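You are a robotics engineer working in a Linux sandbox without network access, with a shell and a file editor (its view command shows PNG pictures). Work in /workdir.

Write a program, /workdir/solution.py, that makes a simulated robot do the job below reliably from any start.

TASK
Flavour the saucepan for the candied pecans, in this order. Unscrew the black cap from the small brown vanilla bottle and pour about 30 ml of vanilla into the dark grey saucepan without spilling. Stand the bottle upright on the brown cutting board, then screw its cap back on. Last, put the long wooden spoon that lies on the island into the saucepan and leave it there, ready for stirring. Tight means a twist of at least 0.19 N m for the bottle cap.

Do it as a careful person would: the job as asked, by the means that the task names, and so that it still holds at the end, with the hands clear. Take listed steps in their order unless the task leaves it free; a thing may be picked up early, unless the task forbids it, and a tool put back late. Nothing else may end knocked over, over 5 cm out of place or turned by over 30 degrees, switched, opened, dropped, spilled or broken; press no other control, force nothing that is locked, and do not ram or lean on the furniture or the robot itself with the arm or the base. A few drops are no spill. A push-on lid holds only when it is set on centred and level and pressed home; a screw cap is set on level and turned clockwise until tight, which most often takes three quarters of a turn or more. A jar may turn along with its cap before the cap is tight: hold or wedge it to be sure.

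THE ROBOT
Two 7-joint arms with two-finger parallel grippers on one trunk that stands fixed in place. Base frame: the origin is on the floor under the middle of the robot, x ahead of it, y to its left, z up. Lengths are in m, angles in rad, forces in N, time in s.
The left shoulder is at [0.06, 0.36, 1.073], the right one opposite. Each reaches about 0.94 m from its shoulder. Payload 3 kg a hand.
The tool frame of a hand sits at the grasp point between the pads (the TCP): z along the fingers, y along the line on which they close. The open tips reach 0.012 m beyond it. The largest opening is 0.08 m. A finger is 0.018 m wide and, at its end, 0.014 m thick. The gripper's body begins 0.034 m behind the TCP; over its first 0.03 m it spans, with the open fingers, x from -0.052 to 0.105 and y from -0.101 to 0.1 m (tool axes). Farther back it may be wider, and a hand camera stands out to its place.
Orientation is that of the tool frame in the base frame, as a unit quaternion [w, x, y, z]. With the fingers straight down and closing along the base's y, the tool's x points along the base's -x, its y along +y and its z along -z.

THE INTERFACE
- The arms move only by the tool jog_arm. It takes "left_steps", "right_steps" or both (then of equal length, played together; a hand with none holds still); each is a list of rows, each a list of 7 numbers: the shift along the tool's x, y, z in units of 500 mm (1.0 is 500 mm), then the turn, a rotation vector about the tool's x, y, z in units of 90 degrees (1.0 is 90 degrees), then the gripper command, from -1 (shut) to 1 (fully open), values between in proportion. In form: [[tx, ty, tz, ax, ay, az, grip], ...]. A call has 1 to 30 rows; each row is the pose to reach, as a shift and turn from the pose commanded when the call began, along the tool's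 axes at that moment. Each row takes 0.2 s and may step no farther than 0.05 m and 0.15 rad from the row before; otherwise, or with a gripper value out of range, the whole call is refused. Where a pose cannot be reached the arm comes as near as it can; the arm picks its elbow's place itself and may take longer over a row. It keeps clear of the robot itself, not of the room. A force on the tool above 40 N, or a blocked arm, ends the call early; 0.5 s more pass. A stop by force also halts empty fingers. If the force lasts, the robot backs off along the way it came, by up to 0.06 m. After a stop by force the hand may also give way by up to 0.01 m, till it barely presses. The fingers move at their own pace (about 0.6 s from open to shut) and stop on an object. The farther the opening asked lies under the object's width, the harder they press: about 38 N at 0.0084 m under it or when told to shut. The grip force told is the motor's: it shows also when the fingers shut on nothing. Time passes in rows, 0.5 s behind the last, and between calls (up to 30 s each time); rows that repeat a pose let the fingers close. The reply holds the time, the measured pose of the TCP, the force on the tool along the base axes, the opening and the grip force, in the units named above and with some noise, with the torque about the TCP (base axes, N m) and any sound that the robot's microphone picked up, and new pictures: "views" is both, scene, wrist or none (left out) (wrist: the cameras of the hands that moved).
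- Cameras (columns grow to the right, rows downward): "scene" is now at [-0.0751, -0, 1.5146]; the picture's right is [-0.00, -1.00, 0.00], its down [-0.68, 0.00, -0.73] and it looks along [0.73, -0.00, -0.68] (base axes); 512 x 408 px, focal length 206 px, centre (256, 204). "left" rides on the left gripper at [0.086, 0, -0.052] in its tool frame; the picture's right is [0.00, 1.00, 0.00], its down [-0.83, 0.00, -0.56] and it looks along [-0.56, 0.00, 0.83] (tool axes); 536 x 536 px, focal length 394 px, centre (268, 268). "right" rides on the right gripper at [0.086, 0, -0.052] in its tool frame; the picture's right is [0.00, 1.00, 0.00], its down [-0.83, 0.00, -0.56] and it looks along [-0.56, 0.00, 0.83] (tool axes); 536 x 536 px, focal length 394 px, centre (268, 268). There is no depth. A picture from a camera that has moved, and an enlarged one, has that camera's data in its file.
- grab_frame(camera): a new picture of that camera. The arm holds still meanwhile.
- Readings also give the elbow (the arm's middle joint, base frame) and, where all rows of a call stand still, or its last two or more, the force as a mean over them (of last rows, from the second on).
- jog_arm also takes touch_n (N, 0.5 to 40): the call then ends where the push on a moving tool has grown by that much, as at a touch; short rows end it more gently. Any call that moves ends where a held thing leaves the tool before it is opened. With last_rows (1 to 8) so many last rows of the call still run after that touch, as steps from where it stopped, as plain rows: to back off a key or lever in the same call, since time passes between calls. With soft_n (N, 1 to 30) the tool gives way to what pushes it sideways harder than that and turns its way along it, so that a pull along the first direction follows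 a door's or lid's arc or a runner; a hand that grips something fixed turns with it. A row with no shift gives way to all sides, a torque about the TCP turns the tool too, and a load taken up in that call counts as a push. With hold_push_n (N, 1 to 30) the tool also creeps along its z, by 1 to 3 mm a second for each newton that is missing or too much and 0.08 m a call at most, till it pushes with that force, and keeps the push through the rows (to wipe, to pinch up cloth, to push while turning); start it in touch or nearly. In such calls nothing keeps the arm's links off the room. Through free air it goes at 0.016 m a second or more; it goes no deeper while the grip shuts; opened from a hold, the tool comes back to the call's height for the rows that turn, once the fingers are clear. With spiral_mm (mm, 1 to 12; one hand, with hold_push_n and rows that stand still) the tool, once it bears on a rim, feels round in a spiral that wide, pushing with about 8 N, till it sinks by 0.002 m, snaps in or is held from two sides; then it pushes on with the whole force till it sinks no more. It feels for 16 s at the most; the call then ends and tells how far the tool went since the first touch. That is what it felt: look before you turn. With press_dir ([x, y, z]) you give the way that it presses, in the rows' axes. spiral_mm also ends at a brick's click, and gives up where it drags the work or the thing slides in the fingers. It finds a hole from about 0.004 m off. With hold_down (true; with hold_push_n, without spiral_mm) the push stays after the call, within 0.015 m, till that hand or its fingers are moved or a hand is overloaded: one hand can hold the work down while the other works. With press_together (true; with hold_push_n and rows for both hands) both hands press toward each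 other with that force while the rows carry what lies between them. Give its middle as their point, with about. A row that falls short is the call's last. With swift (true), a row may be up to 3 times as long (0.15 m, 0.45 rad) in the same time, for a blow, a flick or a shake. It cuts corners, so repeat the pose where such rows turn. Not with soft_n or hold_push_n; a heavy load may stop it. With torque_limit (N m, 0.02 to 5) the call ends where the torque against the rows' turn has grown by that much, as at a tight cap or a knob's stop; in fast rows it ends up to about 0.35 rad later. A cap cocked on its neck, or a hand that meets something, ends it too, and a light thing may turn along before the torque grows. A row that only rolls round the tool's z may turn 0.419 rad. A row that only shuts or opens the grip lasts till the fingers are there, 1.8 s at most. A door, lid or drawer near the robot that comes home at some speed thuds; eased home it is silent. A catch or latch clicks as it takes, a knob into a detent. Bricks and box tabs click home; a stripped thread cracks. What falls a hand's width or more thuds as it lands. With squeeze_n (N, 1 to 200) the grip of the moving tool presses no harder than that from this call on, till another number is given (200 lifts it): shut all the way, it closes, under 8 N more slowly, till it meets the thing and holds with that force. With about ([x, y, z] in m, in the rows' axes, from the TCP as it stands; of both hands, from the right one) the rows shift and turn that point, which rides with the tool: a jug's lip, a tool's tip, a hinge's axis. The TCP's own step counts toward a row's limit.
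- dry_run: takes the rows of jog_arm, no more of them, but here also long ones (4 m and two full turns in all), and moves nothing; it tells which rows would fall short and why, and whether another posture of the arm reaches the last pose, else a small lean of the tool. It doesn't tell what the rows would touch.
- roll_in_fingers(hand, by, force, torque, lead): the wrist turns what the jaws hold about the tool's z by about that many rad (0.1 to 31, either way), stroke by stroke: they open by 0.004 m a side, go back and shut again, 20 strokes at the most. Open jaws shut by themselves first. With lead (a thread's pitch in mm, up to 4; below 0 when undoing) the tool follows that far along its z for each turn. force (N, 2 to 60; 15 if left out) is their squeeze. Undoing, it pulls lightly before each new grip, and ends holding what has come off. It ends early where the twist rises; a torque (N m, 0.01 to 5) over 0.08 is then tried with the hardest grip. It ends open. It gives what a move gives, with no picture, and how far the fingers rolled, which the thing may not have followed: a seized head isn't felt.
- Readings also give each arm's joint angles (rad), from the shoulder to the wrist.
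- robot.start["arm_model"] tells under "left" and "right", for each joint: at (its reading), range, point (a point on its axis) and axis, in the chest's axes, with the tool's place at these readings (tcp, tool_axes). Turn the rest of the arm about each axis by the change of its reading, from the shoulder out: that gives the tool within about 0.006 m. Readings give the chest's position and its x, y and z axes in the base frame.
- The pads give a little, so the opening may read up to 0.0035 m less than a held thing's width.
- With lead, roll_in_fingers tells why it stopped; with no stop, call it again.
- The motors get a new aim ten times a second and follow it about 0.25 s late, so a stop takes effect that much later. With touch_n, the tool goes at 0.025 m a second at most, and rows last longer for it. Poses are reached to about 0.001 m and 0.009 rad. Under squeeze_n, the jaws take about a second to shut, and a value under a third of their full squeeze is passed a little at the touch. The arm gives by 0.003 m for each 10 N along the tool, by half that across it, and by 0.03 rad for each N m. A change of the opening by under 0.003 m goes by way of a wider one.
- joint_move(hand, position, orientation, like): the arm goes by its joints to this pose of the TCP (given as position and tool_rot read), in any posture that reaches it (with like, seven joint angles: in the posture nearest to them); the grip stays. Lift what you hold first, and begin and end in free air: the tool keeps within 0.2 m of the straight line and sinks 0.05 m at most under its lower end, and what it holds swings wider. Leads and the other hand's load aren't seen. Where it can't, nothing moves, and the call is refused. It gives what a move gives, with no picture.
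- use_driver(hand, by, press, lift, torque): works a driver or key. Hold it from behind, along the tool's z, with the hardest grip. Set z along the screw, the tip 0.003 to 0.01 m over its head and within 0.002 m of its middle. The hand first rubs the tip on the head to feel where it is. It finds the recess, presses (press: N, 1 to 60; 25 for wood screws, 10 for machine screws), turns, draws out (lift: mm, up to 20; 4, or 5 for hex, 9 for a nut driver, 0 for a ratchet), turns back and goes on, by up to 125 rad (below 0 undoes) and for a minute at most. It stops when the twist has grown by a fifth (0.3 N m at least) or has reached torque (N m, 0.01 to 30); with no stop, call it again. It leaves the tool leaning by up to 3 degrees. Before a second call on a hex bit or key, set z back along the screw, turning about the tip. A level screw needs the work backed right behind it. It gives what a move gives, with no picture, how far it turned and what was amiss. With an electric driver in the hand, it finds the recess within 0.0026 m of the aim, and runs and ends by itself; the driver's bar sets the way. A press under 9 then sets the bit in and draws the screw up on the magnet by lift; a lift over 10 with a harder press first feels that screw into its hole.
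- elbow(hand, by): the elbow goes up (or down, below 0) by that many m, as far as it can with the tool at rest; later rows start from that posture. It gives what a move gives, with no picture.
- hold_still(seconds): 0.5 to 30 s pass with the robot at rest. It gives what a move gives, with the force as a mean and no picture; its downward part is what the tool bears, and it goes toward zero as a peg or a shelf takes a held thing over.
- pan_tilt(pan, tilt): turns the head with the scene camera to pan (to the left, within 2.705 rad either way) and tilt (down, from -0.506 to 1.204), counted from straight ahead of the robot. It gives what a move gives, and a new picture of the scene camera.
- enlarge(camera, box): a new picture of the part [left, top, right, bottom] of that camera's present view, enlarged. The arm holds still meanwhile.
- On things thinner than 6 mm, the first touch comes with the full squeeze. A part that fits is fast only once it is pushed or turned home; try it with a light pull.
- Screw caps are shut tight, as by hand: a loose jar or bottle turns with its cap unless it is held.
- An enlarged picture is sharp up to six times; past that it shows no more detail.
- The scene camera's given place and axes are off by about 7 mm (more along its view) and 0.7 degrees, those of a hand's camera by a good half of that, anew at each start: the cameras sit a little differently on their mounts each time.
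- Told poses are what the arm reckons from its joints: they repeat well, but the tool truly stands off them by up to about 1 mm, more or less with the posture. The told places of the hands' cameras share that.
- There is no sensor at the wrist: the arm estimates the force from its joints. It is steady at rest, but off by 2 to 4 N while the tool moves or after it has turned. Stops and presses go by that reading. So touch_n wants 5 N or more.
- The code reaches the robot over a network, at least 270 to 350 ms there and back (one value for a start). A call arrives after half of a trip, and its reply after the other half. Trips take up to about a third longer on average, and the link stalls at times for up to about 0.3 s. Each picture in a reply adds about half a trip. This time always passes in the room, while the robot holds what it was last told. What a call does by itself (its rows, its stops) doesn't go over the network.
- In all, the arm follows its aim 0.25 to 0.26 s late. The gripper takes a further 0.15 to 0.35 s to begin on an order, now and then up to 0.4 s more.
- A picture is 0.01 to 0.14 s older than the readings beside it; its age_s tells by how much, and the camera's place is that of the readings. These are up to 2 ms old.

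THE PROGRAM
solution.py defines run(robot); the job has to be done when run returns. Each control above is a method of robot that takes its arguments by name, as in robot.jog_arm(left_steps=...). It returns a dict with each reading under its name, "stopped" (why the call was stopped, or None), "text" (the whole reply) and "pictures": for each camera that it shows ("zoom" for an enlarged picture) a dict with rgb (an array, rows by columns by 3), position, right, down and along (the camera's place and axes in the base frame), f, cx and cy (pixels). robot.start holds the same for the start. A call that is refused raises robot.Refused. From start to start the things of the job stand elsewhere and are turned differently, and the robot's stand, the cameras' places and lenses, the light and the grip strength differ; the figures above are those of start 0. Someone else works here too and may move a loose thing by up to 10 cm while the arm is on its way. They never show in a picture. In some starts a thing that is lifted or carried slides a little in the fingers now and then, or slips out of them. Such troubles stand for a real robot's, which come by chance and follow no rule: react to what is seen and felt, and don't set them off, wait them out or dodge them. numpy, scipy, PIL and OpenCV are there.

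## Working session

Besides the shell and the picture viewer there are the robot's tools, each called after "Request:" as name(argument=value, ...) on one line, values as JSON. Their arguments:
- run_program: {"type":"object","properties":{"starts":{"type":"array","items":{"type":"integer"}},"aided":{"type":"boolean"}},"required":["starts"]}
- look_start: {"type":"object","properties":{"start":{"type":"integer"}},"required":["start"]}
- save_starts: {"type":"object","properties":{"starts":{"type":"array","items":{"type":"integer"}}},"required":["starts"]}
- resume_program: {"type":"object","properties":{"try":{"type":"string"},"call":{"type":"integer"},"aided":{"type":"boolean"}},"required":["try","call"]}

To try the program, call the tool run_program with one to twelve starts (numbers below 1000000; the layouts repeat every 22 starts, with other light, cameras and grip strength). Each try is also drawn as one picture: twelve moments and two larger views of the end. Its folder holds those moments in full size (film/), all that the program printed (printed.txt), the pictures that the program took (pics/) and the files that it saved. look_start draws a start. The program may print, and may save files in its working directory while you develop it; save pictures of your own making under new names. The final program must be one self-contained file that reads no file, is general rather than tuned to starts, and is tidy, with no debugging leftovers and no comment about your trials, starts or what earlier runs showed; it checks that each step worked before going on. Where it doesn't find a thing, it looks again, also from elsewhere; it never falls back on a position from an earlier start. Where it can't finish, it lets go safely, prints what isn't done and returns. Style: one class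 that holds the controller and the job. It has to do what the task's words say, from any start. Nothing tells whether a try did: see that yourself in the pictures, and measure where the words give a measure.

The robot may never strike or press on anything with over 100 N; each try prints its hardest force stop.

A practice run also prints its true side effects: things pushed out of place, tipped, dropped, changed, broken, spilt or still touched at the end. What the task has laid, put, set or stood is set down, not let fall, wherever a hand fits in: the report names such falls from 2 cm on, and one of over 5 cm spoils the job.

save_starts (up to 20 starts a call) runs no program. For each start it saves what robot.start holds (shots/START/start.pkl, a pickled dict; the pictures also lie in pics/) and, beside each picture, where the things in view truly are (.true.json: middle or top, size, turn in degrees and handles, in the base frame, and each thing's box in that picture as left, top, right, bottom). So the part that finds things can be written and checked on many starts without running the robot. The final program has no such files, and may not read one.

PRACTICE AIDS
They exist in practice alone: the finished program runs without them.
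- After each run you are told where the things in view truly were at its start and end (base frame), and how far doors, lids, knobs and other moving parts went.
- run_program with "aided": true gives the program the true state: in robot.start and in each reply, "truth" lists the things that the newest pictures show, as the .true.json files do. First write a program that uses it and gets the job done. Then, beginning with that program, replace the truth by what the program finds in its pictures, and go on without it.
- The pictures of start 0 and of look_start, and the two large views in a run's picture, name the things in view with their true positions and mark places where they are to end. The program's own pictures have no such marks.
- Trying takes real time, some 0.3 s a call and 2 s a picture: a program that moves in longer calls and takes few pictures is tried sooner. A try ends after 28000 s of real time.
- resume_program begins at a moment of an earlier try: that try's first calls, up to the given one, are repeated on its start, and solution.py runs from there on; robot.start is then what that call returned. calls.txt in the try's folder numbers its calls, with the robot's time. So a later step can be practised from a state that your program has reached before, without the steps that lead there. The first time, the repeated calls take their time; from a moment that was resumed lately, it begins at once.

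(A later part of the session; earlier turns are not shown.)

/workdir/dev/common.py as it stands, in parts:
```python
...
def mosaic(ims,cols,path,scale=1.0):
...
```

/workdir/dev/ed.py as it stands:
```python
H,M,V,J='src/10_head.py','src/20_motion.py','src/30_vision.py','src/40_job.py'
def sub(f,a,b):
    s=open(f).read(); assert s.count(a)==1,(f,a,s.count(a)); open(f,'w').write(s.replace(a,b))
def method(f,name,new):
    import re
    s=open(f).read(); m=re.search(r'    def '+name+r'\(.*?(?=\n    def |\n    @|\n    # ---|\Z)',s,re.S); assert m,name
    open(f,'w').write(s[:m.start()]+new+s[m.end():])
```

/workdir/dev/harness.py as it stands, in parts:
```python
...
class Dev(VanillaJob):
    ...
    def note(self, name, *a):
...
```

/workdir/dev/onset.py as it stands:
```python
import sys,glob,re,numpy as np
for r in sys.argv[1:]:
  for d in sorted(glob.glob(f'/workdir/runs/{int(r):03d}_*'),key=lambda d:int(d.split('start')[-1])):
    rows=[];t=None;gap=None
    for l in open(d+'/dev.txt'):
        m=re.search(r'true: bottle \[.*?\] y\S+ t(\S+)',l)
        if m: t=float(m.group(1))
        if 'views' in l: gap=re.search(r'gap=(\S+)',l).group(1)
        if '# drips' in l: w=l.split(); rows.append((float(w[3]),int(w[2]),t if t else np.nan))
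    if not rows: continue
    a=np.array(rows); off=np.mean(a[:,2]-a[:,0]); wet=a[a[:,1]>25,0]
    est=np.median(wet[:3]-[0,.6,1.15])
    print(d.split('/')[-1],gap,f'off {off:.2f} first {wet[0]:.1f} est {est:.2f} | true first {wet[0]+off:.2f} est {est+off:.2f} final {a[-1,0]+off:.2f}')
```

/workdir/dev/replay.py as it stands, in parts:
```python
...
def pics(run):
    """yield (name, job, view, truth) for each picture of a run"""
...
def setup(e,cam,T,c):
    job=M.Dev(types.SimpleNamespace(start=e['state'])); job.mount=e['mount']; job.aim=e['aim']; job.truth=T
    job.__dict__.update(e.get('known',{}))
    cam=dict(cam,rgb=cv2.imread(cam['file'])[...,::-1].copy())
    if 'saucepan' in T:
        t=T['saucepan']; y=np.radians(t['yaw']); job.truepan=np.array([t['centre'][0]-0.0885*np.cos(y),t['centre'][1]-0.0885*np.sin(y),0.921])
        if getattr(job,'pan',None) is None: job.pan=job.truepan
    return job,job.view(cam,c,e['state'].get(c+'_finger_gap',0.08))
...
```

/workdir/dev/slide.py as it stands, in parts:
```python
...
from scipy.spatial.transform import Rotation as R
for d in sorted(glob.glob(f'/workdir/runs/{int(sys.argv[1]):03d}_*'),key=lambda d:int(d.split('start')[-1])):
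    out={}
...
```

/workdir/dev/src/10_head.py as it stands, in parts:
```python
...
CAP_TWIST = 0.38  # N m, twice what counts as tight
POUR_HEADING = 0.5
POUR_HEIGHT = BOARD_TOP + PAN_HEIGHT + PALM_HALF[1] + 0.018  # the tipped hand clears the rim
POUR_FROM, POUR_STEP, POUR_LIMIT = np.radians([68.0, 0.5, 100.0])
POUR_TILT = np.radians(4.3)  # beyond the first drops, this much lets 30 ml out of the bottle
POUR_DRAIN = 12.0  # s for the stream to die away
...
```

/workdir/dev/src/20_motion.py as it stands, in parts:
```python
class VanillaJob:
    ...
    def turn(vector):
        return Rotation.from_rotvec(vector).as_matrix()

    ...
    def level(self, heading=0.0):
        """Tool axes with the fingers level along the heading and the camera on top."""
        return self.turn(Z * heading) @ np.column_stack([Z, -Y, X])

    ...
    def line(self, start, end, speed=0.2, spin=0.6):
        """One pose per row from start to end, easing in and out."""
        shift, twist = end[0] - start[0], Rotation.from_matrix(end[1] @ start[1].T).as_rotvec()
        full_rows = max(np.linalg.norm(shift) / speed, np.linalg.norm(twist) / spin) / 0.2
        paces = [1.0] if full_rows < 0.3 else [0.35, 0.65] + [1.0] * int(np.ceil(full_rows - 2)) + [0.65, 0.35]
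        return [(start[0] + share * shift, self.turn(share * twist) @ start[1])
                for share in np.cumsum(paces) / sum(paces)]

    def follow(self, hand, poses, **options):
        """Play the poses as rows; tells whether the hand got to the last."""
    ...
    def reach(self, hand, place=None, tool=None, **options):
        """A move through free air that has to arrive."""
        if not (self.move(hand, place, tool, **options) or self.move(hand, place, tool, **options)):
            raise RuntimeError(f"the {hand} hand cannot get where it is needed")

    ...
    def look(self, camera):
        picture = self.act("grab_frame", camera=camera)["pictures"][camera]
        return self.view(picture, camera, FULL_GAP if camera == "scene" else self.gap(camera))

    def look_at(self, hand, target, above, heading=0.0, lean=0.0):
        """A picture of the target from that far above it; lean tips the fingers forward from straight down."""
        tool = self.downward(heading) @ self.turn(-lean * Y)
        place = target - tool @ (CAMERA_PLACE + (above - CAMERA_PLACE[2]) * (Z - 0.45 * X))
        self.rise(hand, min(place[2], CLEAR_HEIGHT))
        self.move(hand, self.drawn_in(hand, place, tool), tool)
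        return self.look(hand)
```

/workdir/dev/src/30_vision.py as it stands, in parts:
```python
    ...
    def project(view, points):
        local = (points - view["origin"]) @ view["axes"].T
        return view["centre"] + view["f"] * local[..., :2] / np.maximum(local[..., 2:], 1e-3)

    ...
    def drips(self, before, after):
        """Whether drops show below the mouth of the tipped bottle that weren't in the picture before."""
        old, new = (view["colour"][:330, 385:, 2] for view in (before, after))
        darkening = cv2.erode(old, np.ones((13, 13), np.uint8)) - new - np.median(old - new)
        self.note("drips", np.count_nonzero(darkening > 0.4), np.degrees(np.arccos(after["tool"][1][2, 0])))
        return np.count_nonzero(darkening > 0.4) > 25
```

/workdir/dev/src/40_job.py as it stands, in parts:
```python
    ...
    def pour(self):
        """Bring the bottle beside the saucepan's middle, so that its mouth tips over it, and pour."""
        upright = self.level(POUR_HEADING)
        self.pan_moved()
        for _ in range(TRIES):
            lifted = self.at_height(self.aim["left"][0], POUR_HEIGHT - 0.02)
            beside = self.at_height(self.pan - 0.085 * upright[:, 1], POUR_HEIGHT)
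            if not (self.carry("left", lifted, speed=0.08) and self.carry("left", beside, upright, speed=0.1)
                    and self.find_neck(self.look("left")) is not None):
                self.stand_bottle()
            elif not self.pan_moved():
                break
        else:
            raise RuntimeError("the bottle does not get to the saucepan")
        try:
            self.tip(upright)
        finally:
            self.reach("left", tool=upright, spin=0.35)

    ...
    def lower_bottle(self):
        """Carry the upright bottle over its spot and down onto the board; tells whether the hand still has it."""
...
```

```bash
cd /workdir/dev; python3 onset.py 22; ./sum 22 poured tight heading rest| cut -c1-520; for s in 0 1 3 5 7 12 17 19 20 21; do echo -n "$s: "; grep '# drips' ../runs/022_start$s/dev.txt | tail -12 | awk '{printf "%.1f:%d ",$4,$3}'; echo; done
```

```text
022_start0 0.0581 off -0.04 first 77.4 est 77.40 | true first 77.41 est 77.36 final 81.86
022_start1 0.0583 off -0.11 first 76.0 est 76.76 | true first 75.91 est 76.65 final 81.18
022_start3 0.0588 off -0.03 first 77.9 est 77.77 | true first 77.87 est 77.75 final 82.29
022_start5 0.0586 off -0.20 first 77.9 est 77.73 | true first 77.66 est 77.53 final 81.84
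022_start7 0.0593 off -0.12 first 77.7 est 77.92 | true first 77.62 est 77.80 final 82.38
022_start12 0.058 off -0.17 first 76.9 est 76.81 | true first 76.77 est 76.64 final 81.03
022_start17 0.0592 off -0.21 first 78.1 est 77.97 | true first 77.87 est 77.76 final 82.27
022_start19 0.0591 off -0.10 first 77.0 est 76.86 | true first 76.87 est 76.76 final 81.16
022_start20 0.0581 off -0.15 first 77.1 est 76.92 | true first 76.90 est 76.77 final 81.14
022_start21 0.0581 off 0.07 first 77.3 est 77.12 | true first 77.33 est 77.19 final 81.58
022_start0 142 [66]poured 77.4981 81.905 82.0 [84]tight 4.52 add_spo[116]SLIP [131]heading -90.0 [137]rest [-0.     -0.0003 -0.0021] 
022_start1 117 [65]poured 76.9089 81.2885 81.5 [83]tight 4.52 [106]heading -75.0 [112]rest [ 0.0001 -0.0006 -0.0004] 
022_start3 121 [67]poured 77.8959 82.3167 82.5 screw_c[82]stopped in row 3 (right hand): it sank and bears again, or is held from two sides; the com [87]tight 4.537 [110]heading -90.0 [116]rest [-0.0002 -0.0001 -0.0005] 
022_start5 118 [66]poured 77.8294 82.0398 82.0 [84]tight 4.537 [107]heading 15.0 [113]rest [ 0.0005 -0.0004 -0.002 ] 
022_start7 132 [67]poured 78.0714 82.4948 82.5 [86]tight 4.52 [121]heading -60.0 [127]rest [-0.0001  0.0001 -0.0015] add_spo[130]short left [-0.0023  0.0033 -0.0068]  
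022_start12 143 pour[36]SLIP [87]poured 76.9088 81.1984 81.0 screw_c[102]stopped in row 3 (right hand): it sank and bears again, or is held from two sides; the com [107]tight 4.52 [132]heading -60.0 [138]rest [ 0.0004  0.0001 -0.002 ] add_spo[141]short left [-0.0047  0.0055 -0.0128]  
022_start17 121 [67]poured 78.0667 82.4799 82.5 screw_c[82]stopped in row 3 (right hand): it sank and bears again, or is held from two sides; the com [87]tight 4.52 [110]heading -90.0 [116]rest [-0.0001  0.0005 -0.0018] 
022_start19 118 [65]poured 76.9614 81.2638 81.5 [83]tight 4.537 [107]heading 15.0 [113]rest [-0.0004  0.     -0.0023] 
022_start20 117 [65]poured 77.02 81.2953 81.5 [83]tight 4.52 [106]heading -90.0 [112]rest [-0.      0.     -0.0023] 
022_start21 130 fetch_b[12]SLIP [78]poured 77.2178 81.5103 82.0 [96]tight 4.52 [119]heading -75.0 [125]rest [-0.0004  0.0002 -0.0018] 
0: 76.5:0 77.0:0 77.4:452 78.0:1936 78.5:2197 79.0:702 79.4:93 79.9:544 80.4:1457 81.0:1915 81.4:1232 81.9:829 
1: 76.0:51 76.5:0 76.9:0 77.4:34 77.9:805 78.4:1650 78.8:28 79.3:1134 79.8:250 80.3:2604 80.8:1297 81.3:18 
3: 77.0:0 77.4:0 77.9:1962 78.3:625 78.9:516 79.4:2704 79.8:696 80.3:1010 80.8:2472 81.3:351 81.8:1093 82.3:694 
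5: 76.4:2 76.9:1 77.4:0 77.9:804 78.3:407 78.8:509 79.6:1226 80.1:1787 80.6:84 81.0:1250 81.6:2214 82.0:6 
7: 76.7:0 77.3:4 77.7:248 78.6:799 79.1:1213 79.5:1237 80.0:2225 80.5:243 81.0:714 81.5:1465 82.0:461 82.5:426 
12: 75.5:5 75.9:0 76.4:0 76.9:389 77.4:1172 77.9:101 78.4:735 78.9:1493 79.3:244 79.8:739 80.7:2061 81.2:1447 
17: 77.0:0 77.5:1 78.1:1455 78.6:2955 79.0:1667 79.5:241 80.0:293 80.5:351 80.9:940 81.5:872 82.0:1392 82.5:904 
19: 75.7:0 76.2:0 77.0:651 77.5:166 77.9:646 78.4:2187 78.9:3277 79.4:1365 79.8:3941 80.3:311 80.8:2234 81.3:1253 
20: 75.8:7 76.3:0 77.1:75 77.5:162 78.0:114 78.4:100 79.0:2783 79.5:840 79.9:1837 80.4:375 80.9:2732 81.3:577 
21: 76.3:0 76.8:0 77.3:72 77.7:401 78.2:255 78.7:1998 79.2:1221 79.6:1312 80.1:1395 80.6:1604 81.0:589 81.5:899 
```

```bash
cd /workdir/dev; cat > x2.py <<'E'
class T(Dev):
    """Many pictures round the onset."""
    def tip(self, upright):
        place = self.aim["left"][0]
        self.reach("left", place, upright @ self.turn(np.radians(72) * Z), spin=0.3)
        for a in (73, 74, 74.5, 75): self.follow("left", [(place, upright @ self.turn(np.radians(a) * Z))])
        view = self.look("left"); self.look("right")
        for a in (75.5, 76, 76.5, 77, 77.5, 78):
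            self.follow("left", [(place, upright @ self.turn(np.radians(a) * Z))])
            for k in range(5):
                before, view = view, self.look("left")
                self.drips(before, view)
            self.look("right")
        raise RuntimeError("enough")
    def let_go(self, hand): pass
JOB = T
E
./build x2.py
```

```text
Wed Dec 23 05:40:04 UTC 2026
```

Request:
run_program(starts=[3,7,17,19], aided=true)

```text
start 3: the program ran to its end; ended at 126 s after 90 calls; force stops 0; side effects: vanilla is still touched; vanilla/cap is still touched; picture: runs/023_start3/film.png
truly, at the start (base frame, m): vanilla bottle middle [0.53, -0.287, 0.982], turned -70.0 degrees; saucepan middle [0.698, 0.089, 0.988], turned -80.0 degrees; cutting board top [0.722, 0.106, 0.921], turned 90.0 degrees; wooden spoon middle [0.479, 0.231, 0.921], turned -94.0 degrees; bottle cap middle [0.53, -0.287, 1.044], turned -71.0 degrees
truly, at the end (base frame, m): vanilla bottle middle [0.642, 0.252, 1.136], turned -42.0 degrees; saucepan middle [0.698, 0.089, 0.988], turned -80.0 degrees; cutting board top [0.722, 0.106, 0.921], turned 90.0 degrees; wooden spoon middle [0.479, 0.231, 0.921], turned -94.0 degrees; bottle cap middle [0.524, -0.07, 1.304], turned -98.0 degrees; cutting board middle [0.722, 0.106, 0.918], turned 89.0 degrees; teaspoon middle [0.845, 0.085, 0.956], turned -77.0 degrees; tasting spoon middle [0.957, 0.259, 0.971], turned 101.0 degrees; tasting spoon middle [0.964, 0.248, 0.972], turned -112.0 degrees; patterned bowl middle [0.846, 0.039, 0.946], turned 100.0 degrees; tasting spoon middle [0.96, 0.262, 0.971], turned 52.0 degrees; tasting spoon middle [0.966, 0.252, 0.971], turned -63.0 degrees; green mug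 middle [0.962, 0.24, 0.958], turned -84.0 degrees; tasting spoon middle [0.966, 0.26, 0.972], turned -6.0 degrees
truly, parts that move: island top drawer slides from 0 (shut) to 390 (open) mm: 0 at the start, 0 to 0 on the way, 0 at the end
Stopped: enough. Not done: pouring the vanilla, standing the bottle on the board, screwing the cap on, putting the spoon into the saucepan.

start 7: the program ran to its end; ended at 129 s after 90 calls; force stops 0; side effects: vanilla is still touched; vanilla/cap is still touched; picture: runs/023_start7/film.png
truly, at the start (base frame, m): vanilla bottle middle [0.747, -0.241, 0.982], turned 93.0 degrees; saucepan middle [0.798, 0.089, 0.988], turned -80.0 degrees; cutting board top [0.822, 0.106, 0.921], turned 90.0 degrees; wooden spoon middle [0.579, 0.048, 0.921], turned 90.0 degrees; bottle cap middle [0.747, -0.241, 1.044], turned 93.0 degrees; bag of pecans middle [0.66, -0.415, 0.97]
truly, at the end (base frame, m): vanilla bottle middle [0.74, 0.253, 1.137], turned 122.0 degrees; saucepan middle [0.798, 0.089, 0.988], turned -80.0 degrees; cutting board top [0.822, 0.106, 0.921], turned 90.0 degrees; wooden spoon middle [0.579, 0.048, 0.921], turned 90.0 degrees; bottle cap middle [0.622, -0.072, 1.303], turned 65.0 degrees; cutting board middle [0.822, 0.106, 0.918], turned 89.0 degrees; teaspoon middle [0.945, 0.085, 0.956], turned -77.0 degrees; tasting spoon middle [1.057, 0.259, 0.971], turned 101.0 degrees; tasting spoon middle [1.064, 0.248, 0.972], turned -112.0 degrees; patterned bowl middle [0.946, 0.039, 0.946], turned 100.0 degrees; tasting spoon middle [1.06, 0.262, 0.971], turned 52.0 degrees; tasting spoon middle [1.066, 0.252, 0.971], turned -63.0 degrees; green mug middle [1.062, 0.24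, 0.958], turned -84.0 degrees; tasting spoon middle [1.066, 0.26, 0.972], turned -6.0 degrees
truly, parts that move: island top drawer slides from 0 (shut) to 390 (open) mm: 0 at the start, 0 to 0 on the way, 0 at the end
Stopped: enough. Not done: pouring the vanilla, standing the bottle on the board, screwing the cap on, putting the spoon into the saucepan.

start 17: the program ran to its end; ended at 130 s after 90 calls; force stops 0; side effects: vanilla is still touched; vanilla/cap is still touched; picture: runs/023_start17/film.png
truly, at the start (base frame, m): vanilla bottle middle [0.556, -0.224, 0.982], turned 164.0 degrees; saucepan middle [0.748, 0.039, 0.988], turned -80.0 degrees; cutting board top [0.772, 0.056, 0.921], turned 90.0 degrees; wooden spoon middle [0.527, 0.124, 0.921], turned -85.0 degrees; bottle cap middle [0.556, -0.224, 1.044], turned 164.0 degrees
truly, at the end (base frame, m): vanilla bottle middle [0.69, 0.201, 1.137], turned -167.0 degrees; saucepan middle [0.748, 0.039, 0.988], turned -80.0 degrees; cutting board top [0.772, 0.056, 0.921], turned 90.0 degrees; wooden spoon middle [0.527, 0.124, 0.921], turned -85.0 degrees; bottle cap middle [0.57, -0.122, 1.303], turned 135.0 degrees; cutting board middle [0.772, 0.056, 0.918], turned 89.0 degrees; teaspoon middle [0.895, 0.035, 0.956], turned -77.0 degrees; tasting spoon middle [1.007, 0.209, 0.971], turned 101.0 degrees; patterned bowl middle [0.896, -0.011, 0.946], turned 100.0 degrees; tasting spoon middle [1.014, 0.198, 0.972], turned -112.0 degrees; tasting spoon middle [1.01, 0.212, 0.971], turned 52.0 degrees; tasting spoon middle [1.016, 0.202, 0.971], turned -63.0 degrees; green mug middle [1.012, 0.19, 0.958], turned -84.0 degrees; tasting spoon middle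 [1.016, 0.21, 0.972], turned -6.0 degrees
truly, parts that move: island top drawer slides from 0 (shut) to 390 (open) mm: 0 at the start, 0 to 0 on the way, 0 at the end
Stopped: enough. Not done: pouring the vanilla, standing the bottle on the board, screwing the cap on, putting the spoon into the saucepan.

start 19: the program ran to its end; ended at 126 s after 90 calls; force stops 0; side effects: vanilla is still touched; vanilla/cap is still touched; picture: runs/023_start19/film.png
truly, at the start (base frame, m): vanilla bottle middle [0.555, -0.072, 0.982], turned 114.0 degrees; saucepan middle [0.748, 0.139, 0.988], turned -80.0 degrees; cutting board top [0.772, 0.156, 0.921], turned 90.0 degrees; wooden spoon middle [0.55, 0.18, 0.921], turned 90.0 degrees; bottle cap middle [0.555, -0.072, 1.044], turned 114.0 degrees; bag of pecans middle [0.61, -0.365, 0.97]
truly, at the end (base frame, m): vanilla bottle middle [0.695, 0.299, 1.134], turned 142.0 degrees; saucepan middle [0.748, 0.139, 0.988], turned -80.0 degrees; cutting board top [0.772, 0.156, 0.921], turned 90.0 degrees; wooden spoon middle [0.55, 0.18, 0.921], turned 90.0 degrees; bottle cap middle [0.577, -0.027, 1.302], turned 87.0 degrees; cutting board middle [0.772, 0.156, 0.918], turned 89.0 degrees; teaspoon middle [0.895, 0.135, 0.956], turned -77.0 degrees; tasting spoon middle [1.007, 0.309, 0.971], turned 101.0 degrees; tasting spoon middle [1.014, 0.298, 0.972], turned -112.0 degrees; patterned bowl middle [0.896, 0.089, 0.946], turned 100.0 degrees; tasting spoon middle [1.01, 0.312, 0.971], turned 52.0 degrees; tasting spoon middle [1.016, 0.302, 0.971], turned -63.0 degrees; green mug middle [1.012, 0.29, 0.958], turned -84.0 degrees; tasting spoon middle [1.016, 0.31, 0.972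], turned -6.0 degrees
truly, parts that move: island top drawer slides from 0 (shut) to 390 (open) mm: 0 at the start, 0 to 0 on the way, 0 at the end
Stopped: enough. Not done: pouring the vanilla, standing the bottle on the board, screwing the cap on, putting the spoon into the saucepan.
```

```bash
cd /workdir/dev; for s in 3 7 17 19; do echo -n "$s: "; grep '# drips' ../runs/023_start$s/dev.txt | awk '{if (NR%5==1) printf "| %.1f: ",$4; printf "%d ",$3}'; echo; done; cat > q.py <<'E'
from replay import *
ims=[]
for run in ('023_start3','023_start17'):
  R=[]
  for n,e,cam,T,c in pics(run):
    if e['step']=='pour' and c=='right':
        job,v=setup(e,cam,T,c); u=job.project(v,job.pan+0.06*Z).astype(int)
        im=v['rgb'][max(u[1]-150,0):u[1]+90,u[0]-100:u[0]+100].copy(); im=(255*(im/255)**0.6).astype(np.uint8); R.append(im)
  ims+=R[-6:]
mosaic(ims,6,'/tmp/a.png',1.1)
E
python3 q.py
```

```text
3: | 75.7: 0 0 0 0 0 | 75.7: 0 0 0 0 0 | 76.3: 0 0 0 0 0 | 76.7: 0 0 0 0 0 | 77.4: 639 0 276 257 1419 | 77.8: 50 84 94 59 7 
7: | 75.5: 0 0 0 0 0 | 76.0: 0 0 0 0 0 | 76.5: 0 0 0 0 0 | 77.1: 0 938 0 0 0 | 77.5: 415 153 146 222 108 | 78.2: 0 82 290 215 160 
17: | 75.5: 0 0 0 0 0 | 76.0: 0 0 0 0 0 | 76.6: 0 0 0 0 0 | 77.0: 0 0 0 0 0 | 77.7: 914 781 727 427 11 | 77.7: 656 387 1307 290 243 
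19: | 75.5: 0 0 0 0 0 | 75.9: 0 0 0 0 0 | 76.3: 0 0 0 0 0 | 76.9: 228 0 752 604 51 | 77.4: 534 189 168 577 275 | 78.0: 600 165 676 582 5 
```

View /tmp/a.png

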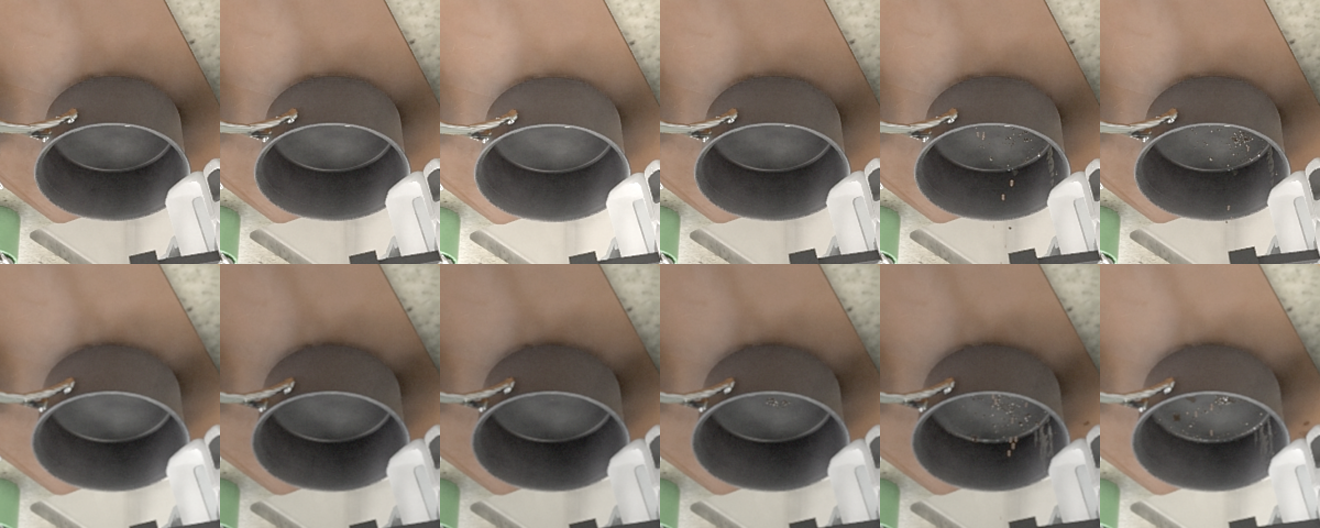

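```bash
cd /workdir/dev; cat > q.py <<'E'
from replay import *
ims=[]
def crop(job,v,s=70):
    u=job.project(v,job.pan+0.04*Z+0.07*Y-0.04*X).astype(int)
    im=v['rgb'][max(u[1]-s,0):u[1]+s,u[0]-s:u[0]+s].copy(); return (255*(im/255)**0.6).astype(np.uint8)
R=[crop(*setup(e,cam,T,c)) for n,e,cam,T,c in pics('023_start17') if e['step']=='pour' and c=='right']
ims+=R[-3:]
for r in ('021_start2','021_start15','021_start9'):
    ims+=[crop(*setup(e,cam,T,c)) for n,e,cam,T,c in pics(r) if e['step']=='add_spoon' and c=='right'][:1]
mosaic(ims,3,'/tmp/a.png',2.8)
E
python3 q.py
```

```text
(no output)
```

View /tmp/a.png

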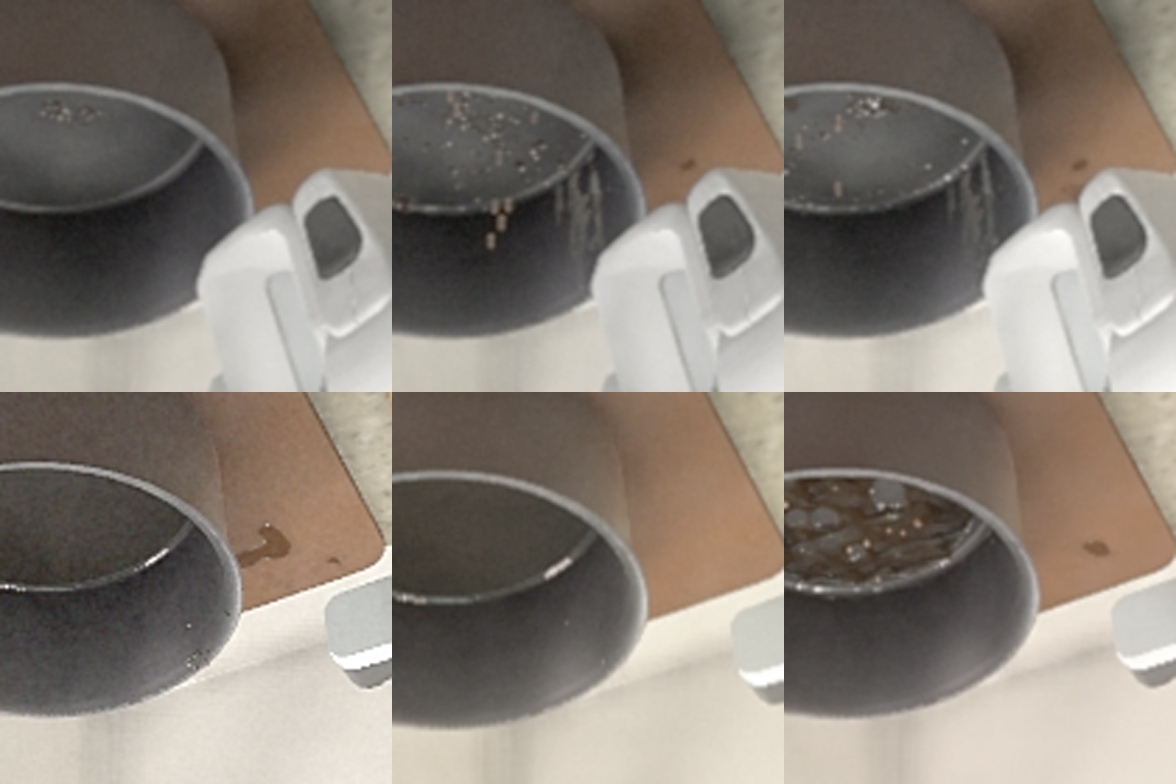

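```bash
cd /workdir/dev; cat > puddle.py <<'E'
from replay import *
ims=[]
for d in sorted(glob.glob(f'/workdir/runs/{int(sys.argv[1]):03d}_*'),key=lambda d:int(d.split('start')[-1])):
    r=d.split('/')[-1]
    for n,e,cam,T,c in pics(r):
        if e['step']=='add_spoon' and c=='left':
            job,v=setup(e,cam,T,c); t=job.level(POUR_HEADING); eu=-t[:,1]; ev=t[:,2]
            u,w=np.meshgrid(np.arange(-0.14,0.22,0.001),np.arange(-0.12,0.12,0.001))
            P=job.pan+u[...,None]*eu+w[...,None]*ev; uv=job.project(v,P).astype(np.float32)
            im=cv2.remap(v['rgb'],uv[...,0],uv[...,1],cv2.INTER_CUBIC); im=(255*(im/255)**0.7).astype(np.uint8)
            for x in (0,85,137): cv2.line(im,(140+x,0),(140+x,25),(0,255,255),1)
            cv2.putText(im,r[9:],(5,20),0,.6,(255,255,0),1); ims.append(im); break
mosaic(ims,4,'/tmp/a.png',1.0)
E
python3 puddle.py 21
```

```text
(no output)
```

View /tmp/a.png

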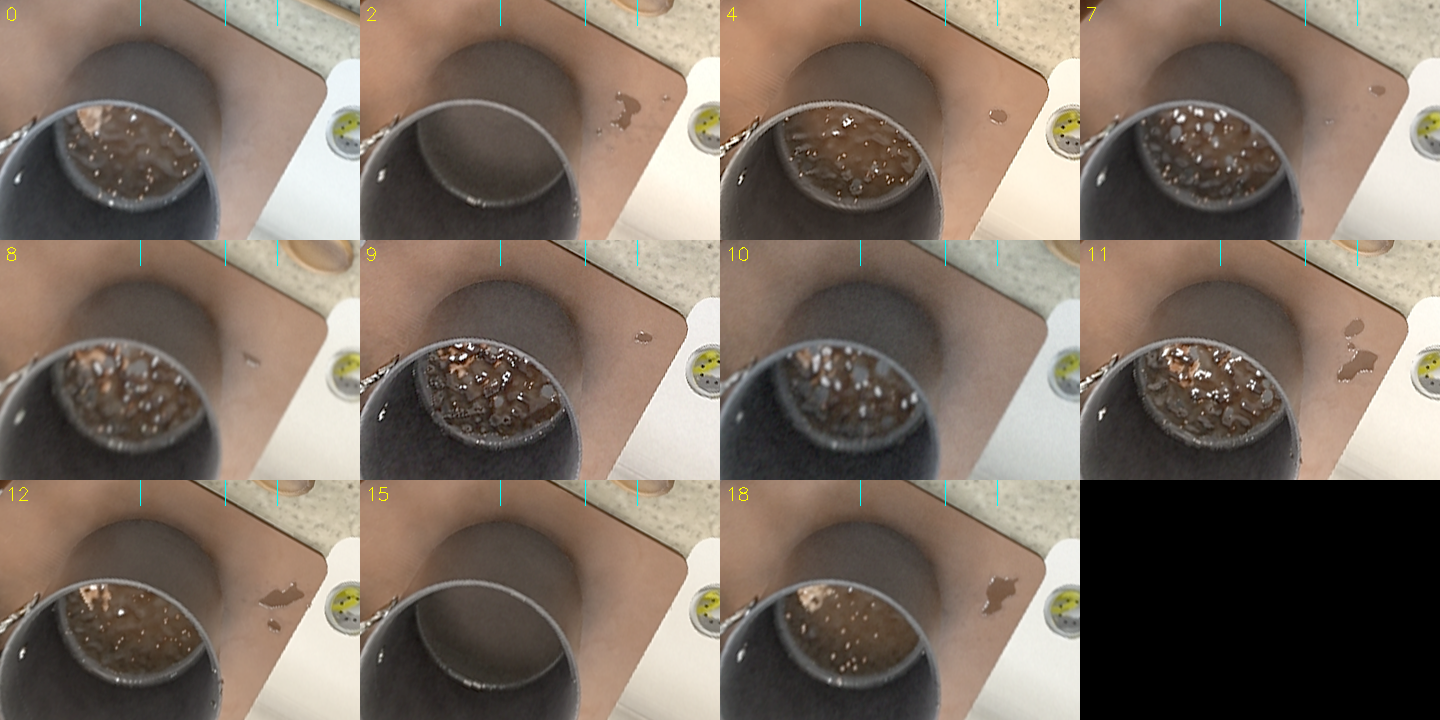

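```bash
cd /workdir/dev; python3 - <<'E'
from ed import *
sub(J,"self.pan - 0.085 * upright[:, 1]","self.pan - POUR_OFFSET * upright[:, 1]")
sub(H,"POUR_HEADING = 0.5\n","POUR_HEADING = 0.5\nPOUR_OFFSET = 0.04  # of the hand from the saucepan's middle\n")
sub(H,"np.radians(4.3)","np.radians(4.1)")
E
cat > x3.py <<'E'
class T(Dev):
    def pour(self):
        global POUR_OFFSET
        POUR_OFFSET = {0.572: 0.02, 0.722: 0.02, 0.772: 0.035, 0.822: 0.055}[round(0.022 + 0.05 * round((self.board[0][0] - 0.022) / 0.05), 3)]
        self.note("OFFSET", POUR_OFFSET)
        super().pour()
        self.lower_bottle()
        self.note("STEP", "inspect")
        self.look_at("right", self.pan + 0.04 * Y, 0.48, 0.6, 0.35)
        raise RuntimeError("enough")
    def act(self, control, **a):
        if control == "hold_still":
            for k in range(6):
                self.look("right"); r = super().act(control, seconds=1.0)
            return r
        return super().act(control, **a)
    def let_go(self, hand): pass
JOB = T
E
./build x3.py; sed -i "s/if e\['step'\]=='add_spoon' and c=='left':/if (e['step']=='add_spoon' and c=='left') or e['step']=='inspect':/" puddle.py
```

```text
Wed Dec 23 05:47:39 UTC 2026
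```

Request:
run_program(starts=[9,14,16,2,4,18,7,8,11], aided=true)

```text
start 9: the program ran to its end; ended at 154 s after 87 calls; force stops 0; side effects: vanilla is still touched; vanilla/cap is still touched; picture: runs/024_start9/film.png
truly, at the start (base frame, m): vanilla bottle middle [0.543, -0.182, 0.982], turned 168.0 degrees; saucepan middle [0.548, 0.089, 0.988], turned -80.0 degrees; cutting board top [0.572, 0.106, 0.921], turned 90.0 degrees; wooden spoon middle [0.34, 0.072, 0.921], turned 95.0 degrees; bottle cap middle [0.543, -0.182, 1.044], turned 168.0 degrees; sugar spoon middle [0.656, -0.234, 0.962], turned -88.0 degrees; small green bowl middle [0.656, -0.262, 0.949], turned 90.0 degrees
truly, at the end (base frame, m): vanilla bottle middle [0.47, -0.026, 0.988], turned 168.0 degrees; saucepan middle [0.548, 0.089, 0.988], turned -80.0 degrees; wooden spoon middle [0.34, 0.072, 0.921], turned 95.0 degrees; bottle cap middle [0.293, 0.025, 1.316], turned 119.0 degrees; cutting board middle [0.572, 0.106, 0.918], turned 89.0 degrees; patterned bowl middle [0.696, 0.039, 0.946], turned 100.0 degrees; island top drawer middle [0.504, -0.12, 0.752], slid to 0.0 (shut 0.0, open 0.39); teaspoon middle [0.695, 0.086, 0.956], turned -77.0 degrees; sugar spoon middle [0.656, -0.234, 0.962], turned -88.0 degrees; small green bowl middle [0.656, -0.262, 0.949], turned 90.0 degrees; bag of pecans middle [0.41, -0.415, 0.97]; tasting spoon middle [0.813, 0.248, 0.972], turned -112.0 degrees; measuring spoon middle [0.9, -0.1, 0.924], turned 90.0 degrees; green mug middle [0.812, 0.24, 0.958], turned -84.0 degrees; tasting spoon middle [0.816, 0.252, 0.971], turned -63.0 degrees; glass measuring cup middle [0.736, -0.392, 0.961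], turned 58.0 degrees
truly, parts that move: island top drawer slides from 0 (shut) to 390 (open) mm: 0 at the start, 0 to 0 on the way, 0 at the end
Stopped: enough. Not done: pouring the vanilla, standing the bottle on the board, screwing the cap on, putting the spoon into the saucepan.

start 14: the program ran to its end; ended at 159 s after 88 calls; force stops 0; side effects: vanilla is still touched; vanilla/cap is still touched; picture: runs/024_start14/film.png
truly, at the start (base frame, m): vanilla bottle middle [0.601, -0.172, 0.982], turned 155.0 degrees; saucepan middle [0.698, 0.089, 0.988], turned -80.0 degrees; cutting board top [0.722, 0.106, 0.921], turned 90.0 degrees; wooden spoon middle [0.5, 0.13, 0.921], turned 90.0 degrees; bottle cap middle [0.601, -0.172, 1.044], turned 155.0 degrees; cutting board middle [0.722, 0.106, 0.918], turned 89.0 degrees
truly, at the end (base frame, m): vanilla bottle middle [0.618, -0.026, 0.988], turned 155.0 degrees; saucepan middle [0.698, 0.089, 0.988], turned -80.0 degrees; wooden spoon middle [0.5, 0.13, 0.921], turned 90.0 degrees; bottle cap middle [0.426, 0.042, 1.318], turned 102.0 degrees; cutting board middle [0.722, 0.106, 0.918], turned 89.0 degrees; patterned bowl middle [0.846, 0.039, 0.946], turned 100.0 degrees; island top drawer middle [0.654, -0.12, 0.752], slid to 0.0 (shut 0.0, open 0.39); teaspoon middle [0.845, 0.085, 0.956], turned -77.0 degrees; small green bowl middle [0.806, -0.263, 0.949], turned 90.0 degrees; bag of pecans middle [0.56, -0.415, 0.97]; tasting spoon middle [0.964, 0.248, 0.972], turned -112.0 degrees; measuring spoon middle [1.05, -0.1, 0.924], turned 90.0 degrees; green mug middle [0.962, 0.24, 0.958], turned -84.0 degrees; tasting spoon middle [0.966, 0.252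, 0.971], turned -63.0 degrees; glass measuring cup middle [0.886, -0.392, 0.961], turned 58.0 degrees; tasting spoon middle [0.957, 0.259, 0.971], turned 101.0 degrees
truly, parts that move: island top drawer slides from 0 (shut) to 390 (open) mm: 0 at the start, 0 to 0 on the way, 0 at the end
Stopped: enough. Not done: pouring the vanilla, standing the bottle on the board, screwing the cap on, putting the spoon into the saucepan.

start 16: the program ran to its end; ended at 162 s after 88 calls; force stops 0; side effects: vanilla is still touched; vanilla/cap is still touched; picture: runs/024_start16/film.png
truly, at the start (base frame, m): vanilla bottle middle [0.497, -0.072, 0.982], turned -80.0 degrees; saucepan middle [0.698, 0.089, 0.988], turned -80.0 degrees; cutting board top [0.722, 0.106, 0.921], turned 90.0 degrees; wooden spoon middle [0.5, 0.13, 0.921], turned 90.0 degrees; bottle cap middle [0.497, -0.072, 1.044], turned -80.0 degrees; bag of pecans middle [0.56, -0.415, 0.97]; small green bowl middle [0.806, -0.262, 0.949], turned 90.0 degrees; sugar spoon middle [0.806, -0.234, 0.962], turned -88.0 degrees
truly, at the end (base frame, m): vanilla bottle middle [0.624, -0.024, 0.988], turned -80.0 degrees; saucepan middle [0.698, 0.089, 0.988], turned -80.0 degrees; wooden spoon middle [0.5, 0.13, 0.921], turned 90.0 degrees; bottle cap middle [0.431, 0.043, 1.318], turned -133.0 degrees; cutting board middle [0.722, 0.106, 0.918], turned 89.0 degrees; patterned bowl middle [0.846, 0.039, 0.946], turned 100.0 degrees; teaspoon middle [0.845, 0.086, 0.956], turned -77.0 degrees; island top drawer middle [0.654, -0.12, 0.752], slid to 0.0 (shut 0.0, open 0.39); small green bowl middle [0.806, -0.262, 0.949], turned 90.0 degrees; bag of pecans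 middle [0.56, -0.415, 0.97]; tasting spoon middle [0.963, 0.248, 0.972], turned -112.0 degrees; measuring spoon middle [1.05, -0.1, 0.924], turned 90.0 degrees; green mug middle [0.962, 0.24, 0.958], turned -84.0 degrees; tasting spoon middle [0.966, 0.252, 0.971], turned -63.0 degrees; tasting spoon middle [0.957, 0.26, 0.971], turned 101.0 degrees; glass measuring cup middle [0.886, -0.392, 0.961], turned 58.0 degrees
truly, parts that move: island top drawer slides from 0 (shut) to 390 (open) mm: 0 at the start, 0 to 0 on the way, 0 at the end
Stopped: enough. Not done: pouring the vanilla, standing the bottle on the board, screwing the cap on, putting the spoon into the saucepan.

start 2: the program ran to its end; ended at 165 s after 87 calls; force stops 0; side effects: vanilla is still touched; vanilla/cap is still touched; picture: runs/024_start2/film.png
truly, at the start (base frame, m): vanilla bottle middle [0.637, -0.217, 0.982], turned 120.0 degrees; saucepan middle [0.748, 0.139, 0.988], turned -80.0 degrees; cutting board top [0.772, 0.156, 0.921], turned 90.0 degrees; wooden spoon middle [0.55, 0.18, 0.921], turned 90.0 degrees; bottle cap middle [0.637, -0.217, 1.044], turned 120.0 degrees; bag of pecans middle [0.61, -0.365, 0.97]
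truly, at the end (base frame, m): vanilla bottle middle [0.665, 0.028, 0.988], turned 120.0 degrees; saucepan middle [0.748, 0.139, 0.988], turned -80.0 degrees; wooden spoon middle [0.55, 0.18, 0.921], turned 90.0 degrees; bottle cap middle [0.473, 0.095, 1.318], turned 68.0 degrees; cutting board middle [0.772, 0.156, 0.918], turned 89.0 degrees; patterned bowl middle [0.896, 0.089, 0.946], turned 100.0 degrees; island top drawer middle [0.704, -0.07, 0.752], slid to 0.0 (shut 0.0, open 0.39); teaspoon middle [0.895, 0.135, 0.956], turned -77.0 degrees; small green bowl middle [0.856, -0.213, 0.949], turned 90.0 degrees; bag of pecans middle [0.61, -0.365, 0.97]; tasting spoon middle [1.014, 0.298, 0.972], turned -112.0 degrees; measuring spoon middle [1.1, -0.05, 0.924], turned 90.0 degrees; green mug middle [1.012, 0.29, 0.958], turned -84.0 degrees; tasting spoon middle [1.016, 0.302, 0.971], turned -63.0 degrees; tasting spoon middle [1.007, 0.309, 0.971], turned 101.0 degrees
truly, parts that move: island top drawer slides from 0 (shut) to 390 (open) mm: 0 at the start, 0 to 0 on the way, 0 at the end
Stopped: enough. Not done: pouring the vanilla, standing the bottle on the board, screwing the cap on, putting the spoon into the saucepan.

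start 4: the program ran to its end; ended at 160 s after 87 calls; force stops 0; side effects: vanilla is still touched; vanilla/cap is still touched; picture: runs/024_start4/film.png
truly, at the start (base frame, m): vanilla bottle middle [0.598, -0.192, 0.982], turned 84.0 degrees; saucepan middle [0.748, 0.139, 0.988], turned -80.0 degrees; cutting board top [0.772, 0.156, 0.921], turned 90.0 degrees; wooden spoon middle [0.546, 0.205, 0.921], turned -78.0 degrees; bottle cap middle [0.598, -0.192, 1.044], turned 84.0 degrees; bag of pecans middle [0.61, -0.365, 0.97]
truly, at the end (base frame, m): vanilla bottle middle [0.675, 0.024, 0.988], turned 79.0 degrees; saucepan middle [0.748, 0.139, 0.988], turned -80.0 degrees; wooden spoon middle [0.546, 0.205, 0.921], turned -78.0 degrees; bottle cap middle [0.478, 0.091, 1.318], turned 27.0 degrees; cutting board middle [0.772, 0.156, 0.918], turned 89.0 degrees; patterned bowl middle [0.896, 0.089, 0.946], turned 100.0 degrees; teaspoon middle [0.895, 0.135, 0.956], turned -77.0 degrees; island top drawer middle [0.704, -0.07, 0.752], slid to 0.0 (shut 0.0, open 0.39); small green bowl middle [0.856, -0.213, 0.949], turned 90.0 degrees; bag of pecans middle [0.61, -0.365, 0.97]; tasting spoon middle [1.014, 0.298, 0.972], turned -112.0 degrees; measuring spoon middle [1.1, -0.05, 0.924], turned 90.0 degrees; green mug middle [1.012, 0.29, 0.958], turned -84.0 degrees; tasting spoon middle [1.016, 0.302, 0.971], turned -63.0 degrees; tasting spoon middle [1.007, 0.309, 0.971], turned 101.0 degrees; glass measuring cup middle [0.936, -0.342, 0.961], turned 58.0 degrees
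truly, parts that move: island top drawer slides from 0 (shut) to 390 (open) mm: 0 at the start, 0 to 0 on the way, 0 at the end
Stopped: enough. Not done: pouring the vanilla, standing the bottle on the board, screwing the cap on, putting the spoon into the saucepan.

start 18: the program ran to its end; ended at 159 s after 87 calls; force stops 0; side effects: vanilla is still touched; vanilla/cap is still touched; picture: runs/024_start18/film.png
truly, at the start (base frame, m): vanilla bottle middle [0.583, -0.247, 0.982], turned -157.0 degrees; saucepan middle [0.748, 0.039, 0.988], turned -80.0 degrees; cutting board top [0.772, 0.056, 0.921], turned 90.0 degrees; wooden spoon middle [0.545, -0.029, 0.921], turned -100.0 degrees; bottle cap middle [0.583, -0.247, 1.044], turned -157.0 degrees; bag of pecans middle [0.61, -0.465, 0.97]; small green bowl middle [0.856, -0.313, 0.949], turned 90.0 degrees; sugar spoon middle [0.856, -0.285, 0.962], turned -88.0 degrees
truly, at the end (base frame, m): vanilla bottle middle [0.665, -0.075, 0.988], turned -154.0 degrees; saucepan middle [0.748, 0.039, 0.988], turned -80.0 degrees; wooden spoon middle [0.545, -0.029, 0.921], turned -100.0 degrees; bottle cap middle [0.473, -0.009, 1.318], turned 151.0 degrees; cutting board middle [0.772, 0.056, 0.918], turned 89.0 degrees; patterned bowl middle [0.896, -0.011, 0.946], turned 100.0 degrees; island top drawer middle [0.704, -0.17, 0.752], slid to 0.0 (shut 0.0, open 0.39); teaspoon middle [0.895, 0.035, 0.956], turned -77.0 degrees; small green bowl middle [0.856, -0.313, 0.949], turned 90.0 degrees; bag of pecans middle [0.61, -0.465, 0.97]; tasting spoon middle [1.014, 0.198, 0.972], turned -112.0 degrees; measuring spoon middle [1.1, -0.15, 0.924], turned 90.0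 degrees; green mug middle [1.012, 0.19, 0.958], turned -84.0 degrees; tasting spoon middle [1.016, 0.202, 0.971], turned -63.0 degrees
truly, parts that move: island top drawer slides from 0 (shut) to 390 (open) mm: 0 at the start, 0 to 0 on the way, 0 at the end
Stopped: enough. Not done: pouring the vanilla, standing the bottle on the board, screwing the cap on, putting the spoon into the saucepan.

start 7: the program ran to its end; ended at 162 s after 87 calls; force stops 0; side effects: vanilla is still touched; vanilla/cap is still touched; picture: runs/024_start7/film.png
truly, at the start (base frame, m): vanilla bottle middle [0.747, -0.241, 0.982], turned 93.0 degrees; saucepan middle [0.798, 0.089, 0.988], turned -80.0 degrees; cutting board top [0.822, 0.106, 0.921], turned 90.0 degrees; wooden spoon middle [0.579, 0.048, 0.921], turned 90.0 degrees; bottle cap middle [0.747, -0.241, 1.044], turned 93.0 degrees; bag of pecans middle [0.66, -0.415, 0.97]
truly, at the end (base frame, m): vanilla bottle middle [0.721, -0.021, 0.988], turned 94.0 degrees; saucepan middle [0.798, 0.089, 0.988], turned -80.0 degrees; wooden spoon middle [0.579, 0.048, 0.921], turned 90.0 degrees; bottle cap middle [0.527, 0.044, 1.317], turned 43.0 degrees; cutting board middle [0.822, 0.106, 0.918], turned 89.0 degrees; patterned bowl middle [0.946, 0.039, 0.946], turned 100.0 degrees; teaspoon middle [0.945, 0.085, 0.956], turned -77.0 degrees; island top drawer middle [0.754, -0.12, 0.752], slid to 0.0 (shut 0.0, open 0.39); small green bowl middle [0.906, -0.263, 0.949], turned 90.0 degrees; bag of pecans middle [0.66, -0.415, 0.97]; tasting spoon middle [1.064, 0.248, 0.972], turned -112.0 degrees; measuring spoon middle [1.15, -0.1, 0.924], turned 90.0 degrees; green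 mug middle [1.062, 0.24, 0.958], turned -84.0 degrees; tasting spoon middle [1.066, 0.252, 0.971], turned -63.0 degrees; tasting spoon middle [1.057, 0.259, 0.971], turned 101.0 degrees; glass measuring cup middle [0.986, -0.392, 0.961], turned 58.0 degrees
truly, parts that move: island top drawer slides from 0 (shut) to 390 (open) mm: 0 at the start, 0 to 0 on the way, 0 at the end
Stopped: enough. Not done: pouring the vanilla, standing the bottle on the board, screwing the cap on, putting the spoon into the saucepan.

start 8: the program ran to its end; ended at 158 s after 86 calls; force stops 0; side effects: vanilla is still touched; vanilla/cap is still touched; picture: runs/024_start8/film.png
truly, at the start (base frame, m): vanilla bottle middle [0.698, -0.15, 0.982], turned 142.0 degrees; saucepan middle [0.798, 0.139, 0.988], turned -80.0 degrees; cutting board top [0.822, 0.156, 0.921], turned 90.0 degrees; wooden spoon middle [0.593, 0.223, 0.921], turned 88.0 degrees; bottle cap middle [0.698, -0.15, 1.044], turned 142.0 degrees; bag of pecans middle [0.66, -0.365, 0.97]
truly, at the end (base frame, m): vanilla bottle middle [0.713, 0.005, 0.988], turned 142.0 degrees; saucepan middle [0.798, 0.139, 0.988], turned -80.0 degrees; wooden spoon middle [0.593, 0.223, 0.921], turned 88.0 degrees; bottle cap middle [0.53, 0.094, 1.318], turned 91.0 degrees; cutting board middle [0.822, 0.156, 0.918], turned 89.0 degrees; island top drawer middle [0.754, -0.07, 0.752], slid to 0.0 (shut 0.0, open 0.39); patterned bowl middle [0.946, 0.089, 0.946], turned 100.0 degrees; teaspoon middle [0.945, 0.135, 0.956], turned -77.0 degrees; small green bowl middle [0.906, -0.213, 0.949], turned 90.0 degrees; bag of pecans middle [0.66, -0.365, 0.97]; glass measuring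 cup middle [0.986, -0.342, 0.961], turned 58.0 degrees; measuring spoon middle [1.15, -0.05, 0.924], turned 90.0 degrees; tasting spoon middle [1.064, 0.298, 0.972], turned -112.0 degrees
truly, parts that move: island top drawer slides from 0 (shut) to 390 (open) mm: 0 at the start, 0 to 0 on the way, 0 at the end
Stopped: enough. Not done: pouring the vanilla, standing the bottle on the board, screwing the cap on, putting the spoon into the saucepan.

start 11: the program ran to its end; ended at 162 s after 87 calls; force stops 0; side effects: vanilla is still touched; vanilla/cap is still touched; picture: runs/024_start11/film.png
truly, at the start (base frame, m): vanilla bottle middle [0.665, -0.176, 0.982], turned 2.0 degrees; saucepan middle [0.798, 0.089, 0.988], turned -80.0 degrees; cutting board top [0.822, 0.106, 0.921], turned 90.0 degrees; wooden spoon middle [0.6, 0.13, 0.921], turned 90.0 degrees; bottle cap middle [0.665, -0.176, 1.044], turned 2.0 degrees; bag of pecans middle [0.66, -0.415, 0.97]
truly, at the end (base frame, m): vanilla bottle middle [0.72, -0.023, 0.988], turned 0.0 degrees; saucepan middle [0.798, 0.089, 0.988], turned -80.0 degrees; wooden spoon middle [0.6, 0.13, 0.921], turned 90.0 degrees; bottle cap middle [0.528, 0.045, 1.318], turned -53.0 degrees; cutting board middle [0.822, 0.106, 0.918], turned 89.0 degrees; patterned bowl middle [0.946, 0.039, 0.946], turned 100.0 degrees; island top drawer middle [0.754, -0.12, 0.752], slid to 0.0 (shut 0.0, open 0.39); teaspoon middle [0.945, 0.086, 0.956], turned -77.0 degrees; small green bowl middle [0.906, -0.262, 0.949], turned 90.0 degrees; bag of pecans middle [0.66, -0.415, 0.97]; tasting spoon middle [1.063, 0.249, 0.972], turned -112.0 degrees; measuring spoon middle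 [1.15, -0.1, 0.924], turned 90.0 degrees; green mug middle [1.062, 0.24, 0.958], turned -84.0 degrees; tasting spoon middle [1.066, 0.252, 0.971], turned -63.0 degrees; tasting spoon middle [1.057, 0.26, 0.971], turned 101.0 degrees
truly, parts that move: island top drawer slides from 0 (shut) to 390 (open) mm: 0 at the start, 0 to 0 on the way, 0 at the end
Stopped: enough. Not done: pouring the vanilla, standing the bottle on the board, screwing the cap on, putting the spoon into the saucepan.
```

```bash
cd /workdir/dev; grep -h OFFSET ../runs/024_start{9,14,16,2,4,18,7,8,11}/dev.txt | tr '\n' ' '; cat > q.py <<'E'
from replay import *
A=[];B=[]
for s in (9,14,16,2,4,18,7,8,11):
    L=[(e,cam,T,c) for n,e,cam,T,c in pics(f'024_start{s}') if c=='right']
    for k,out in ((-1,A),(-6,A)):
        job,v=setup(*L[k]); u=job.project(v,job.pan+0.04*Z).astype(int)
        im=v['rgb'][max(u[1]-100,0):u[1]+100,max(u[0]-125,0):u[0]+125].copy(); im=(255*(im/255)**0.65).astype(np.uint8)[::-1,::-1].copy()
        cv2.putText(im,str(s),(5,20),0,.6,(255,255,0),1); out.append(im)
mosaic(A,6,'/tmp/a.png',1.05)
E
python3 q.py
```

```text
   # OFFSET 0.02     # OFFSET 0.02     # OFFSET 0.02     # OFFSET 0.035     # OFFSET 0.035     # OFFSET 0.035     # OFFSET 0.055     # OFFSET 0.055     # OFFSET 0.055  
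```

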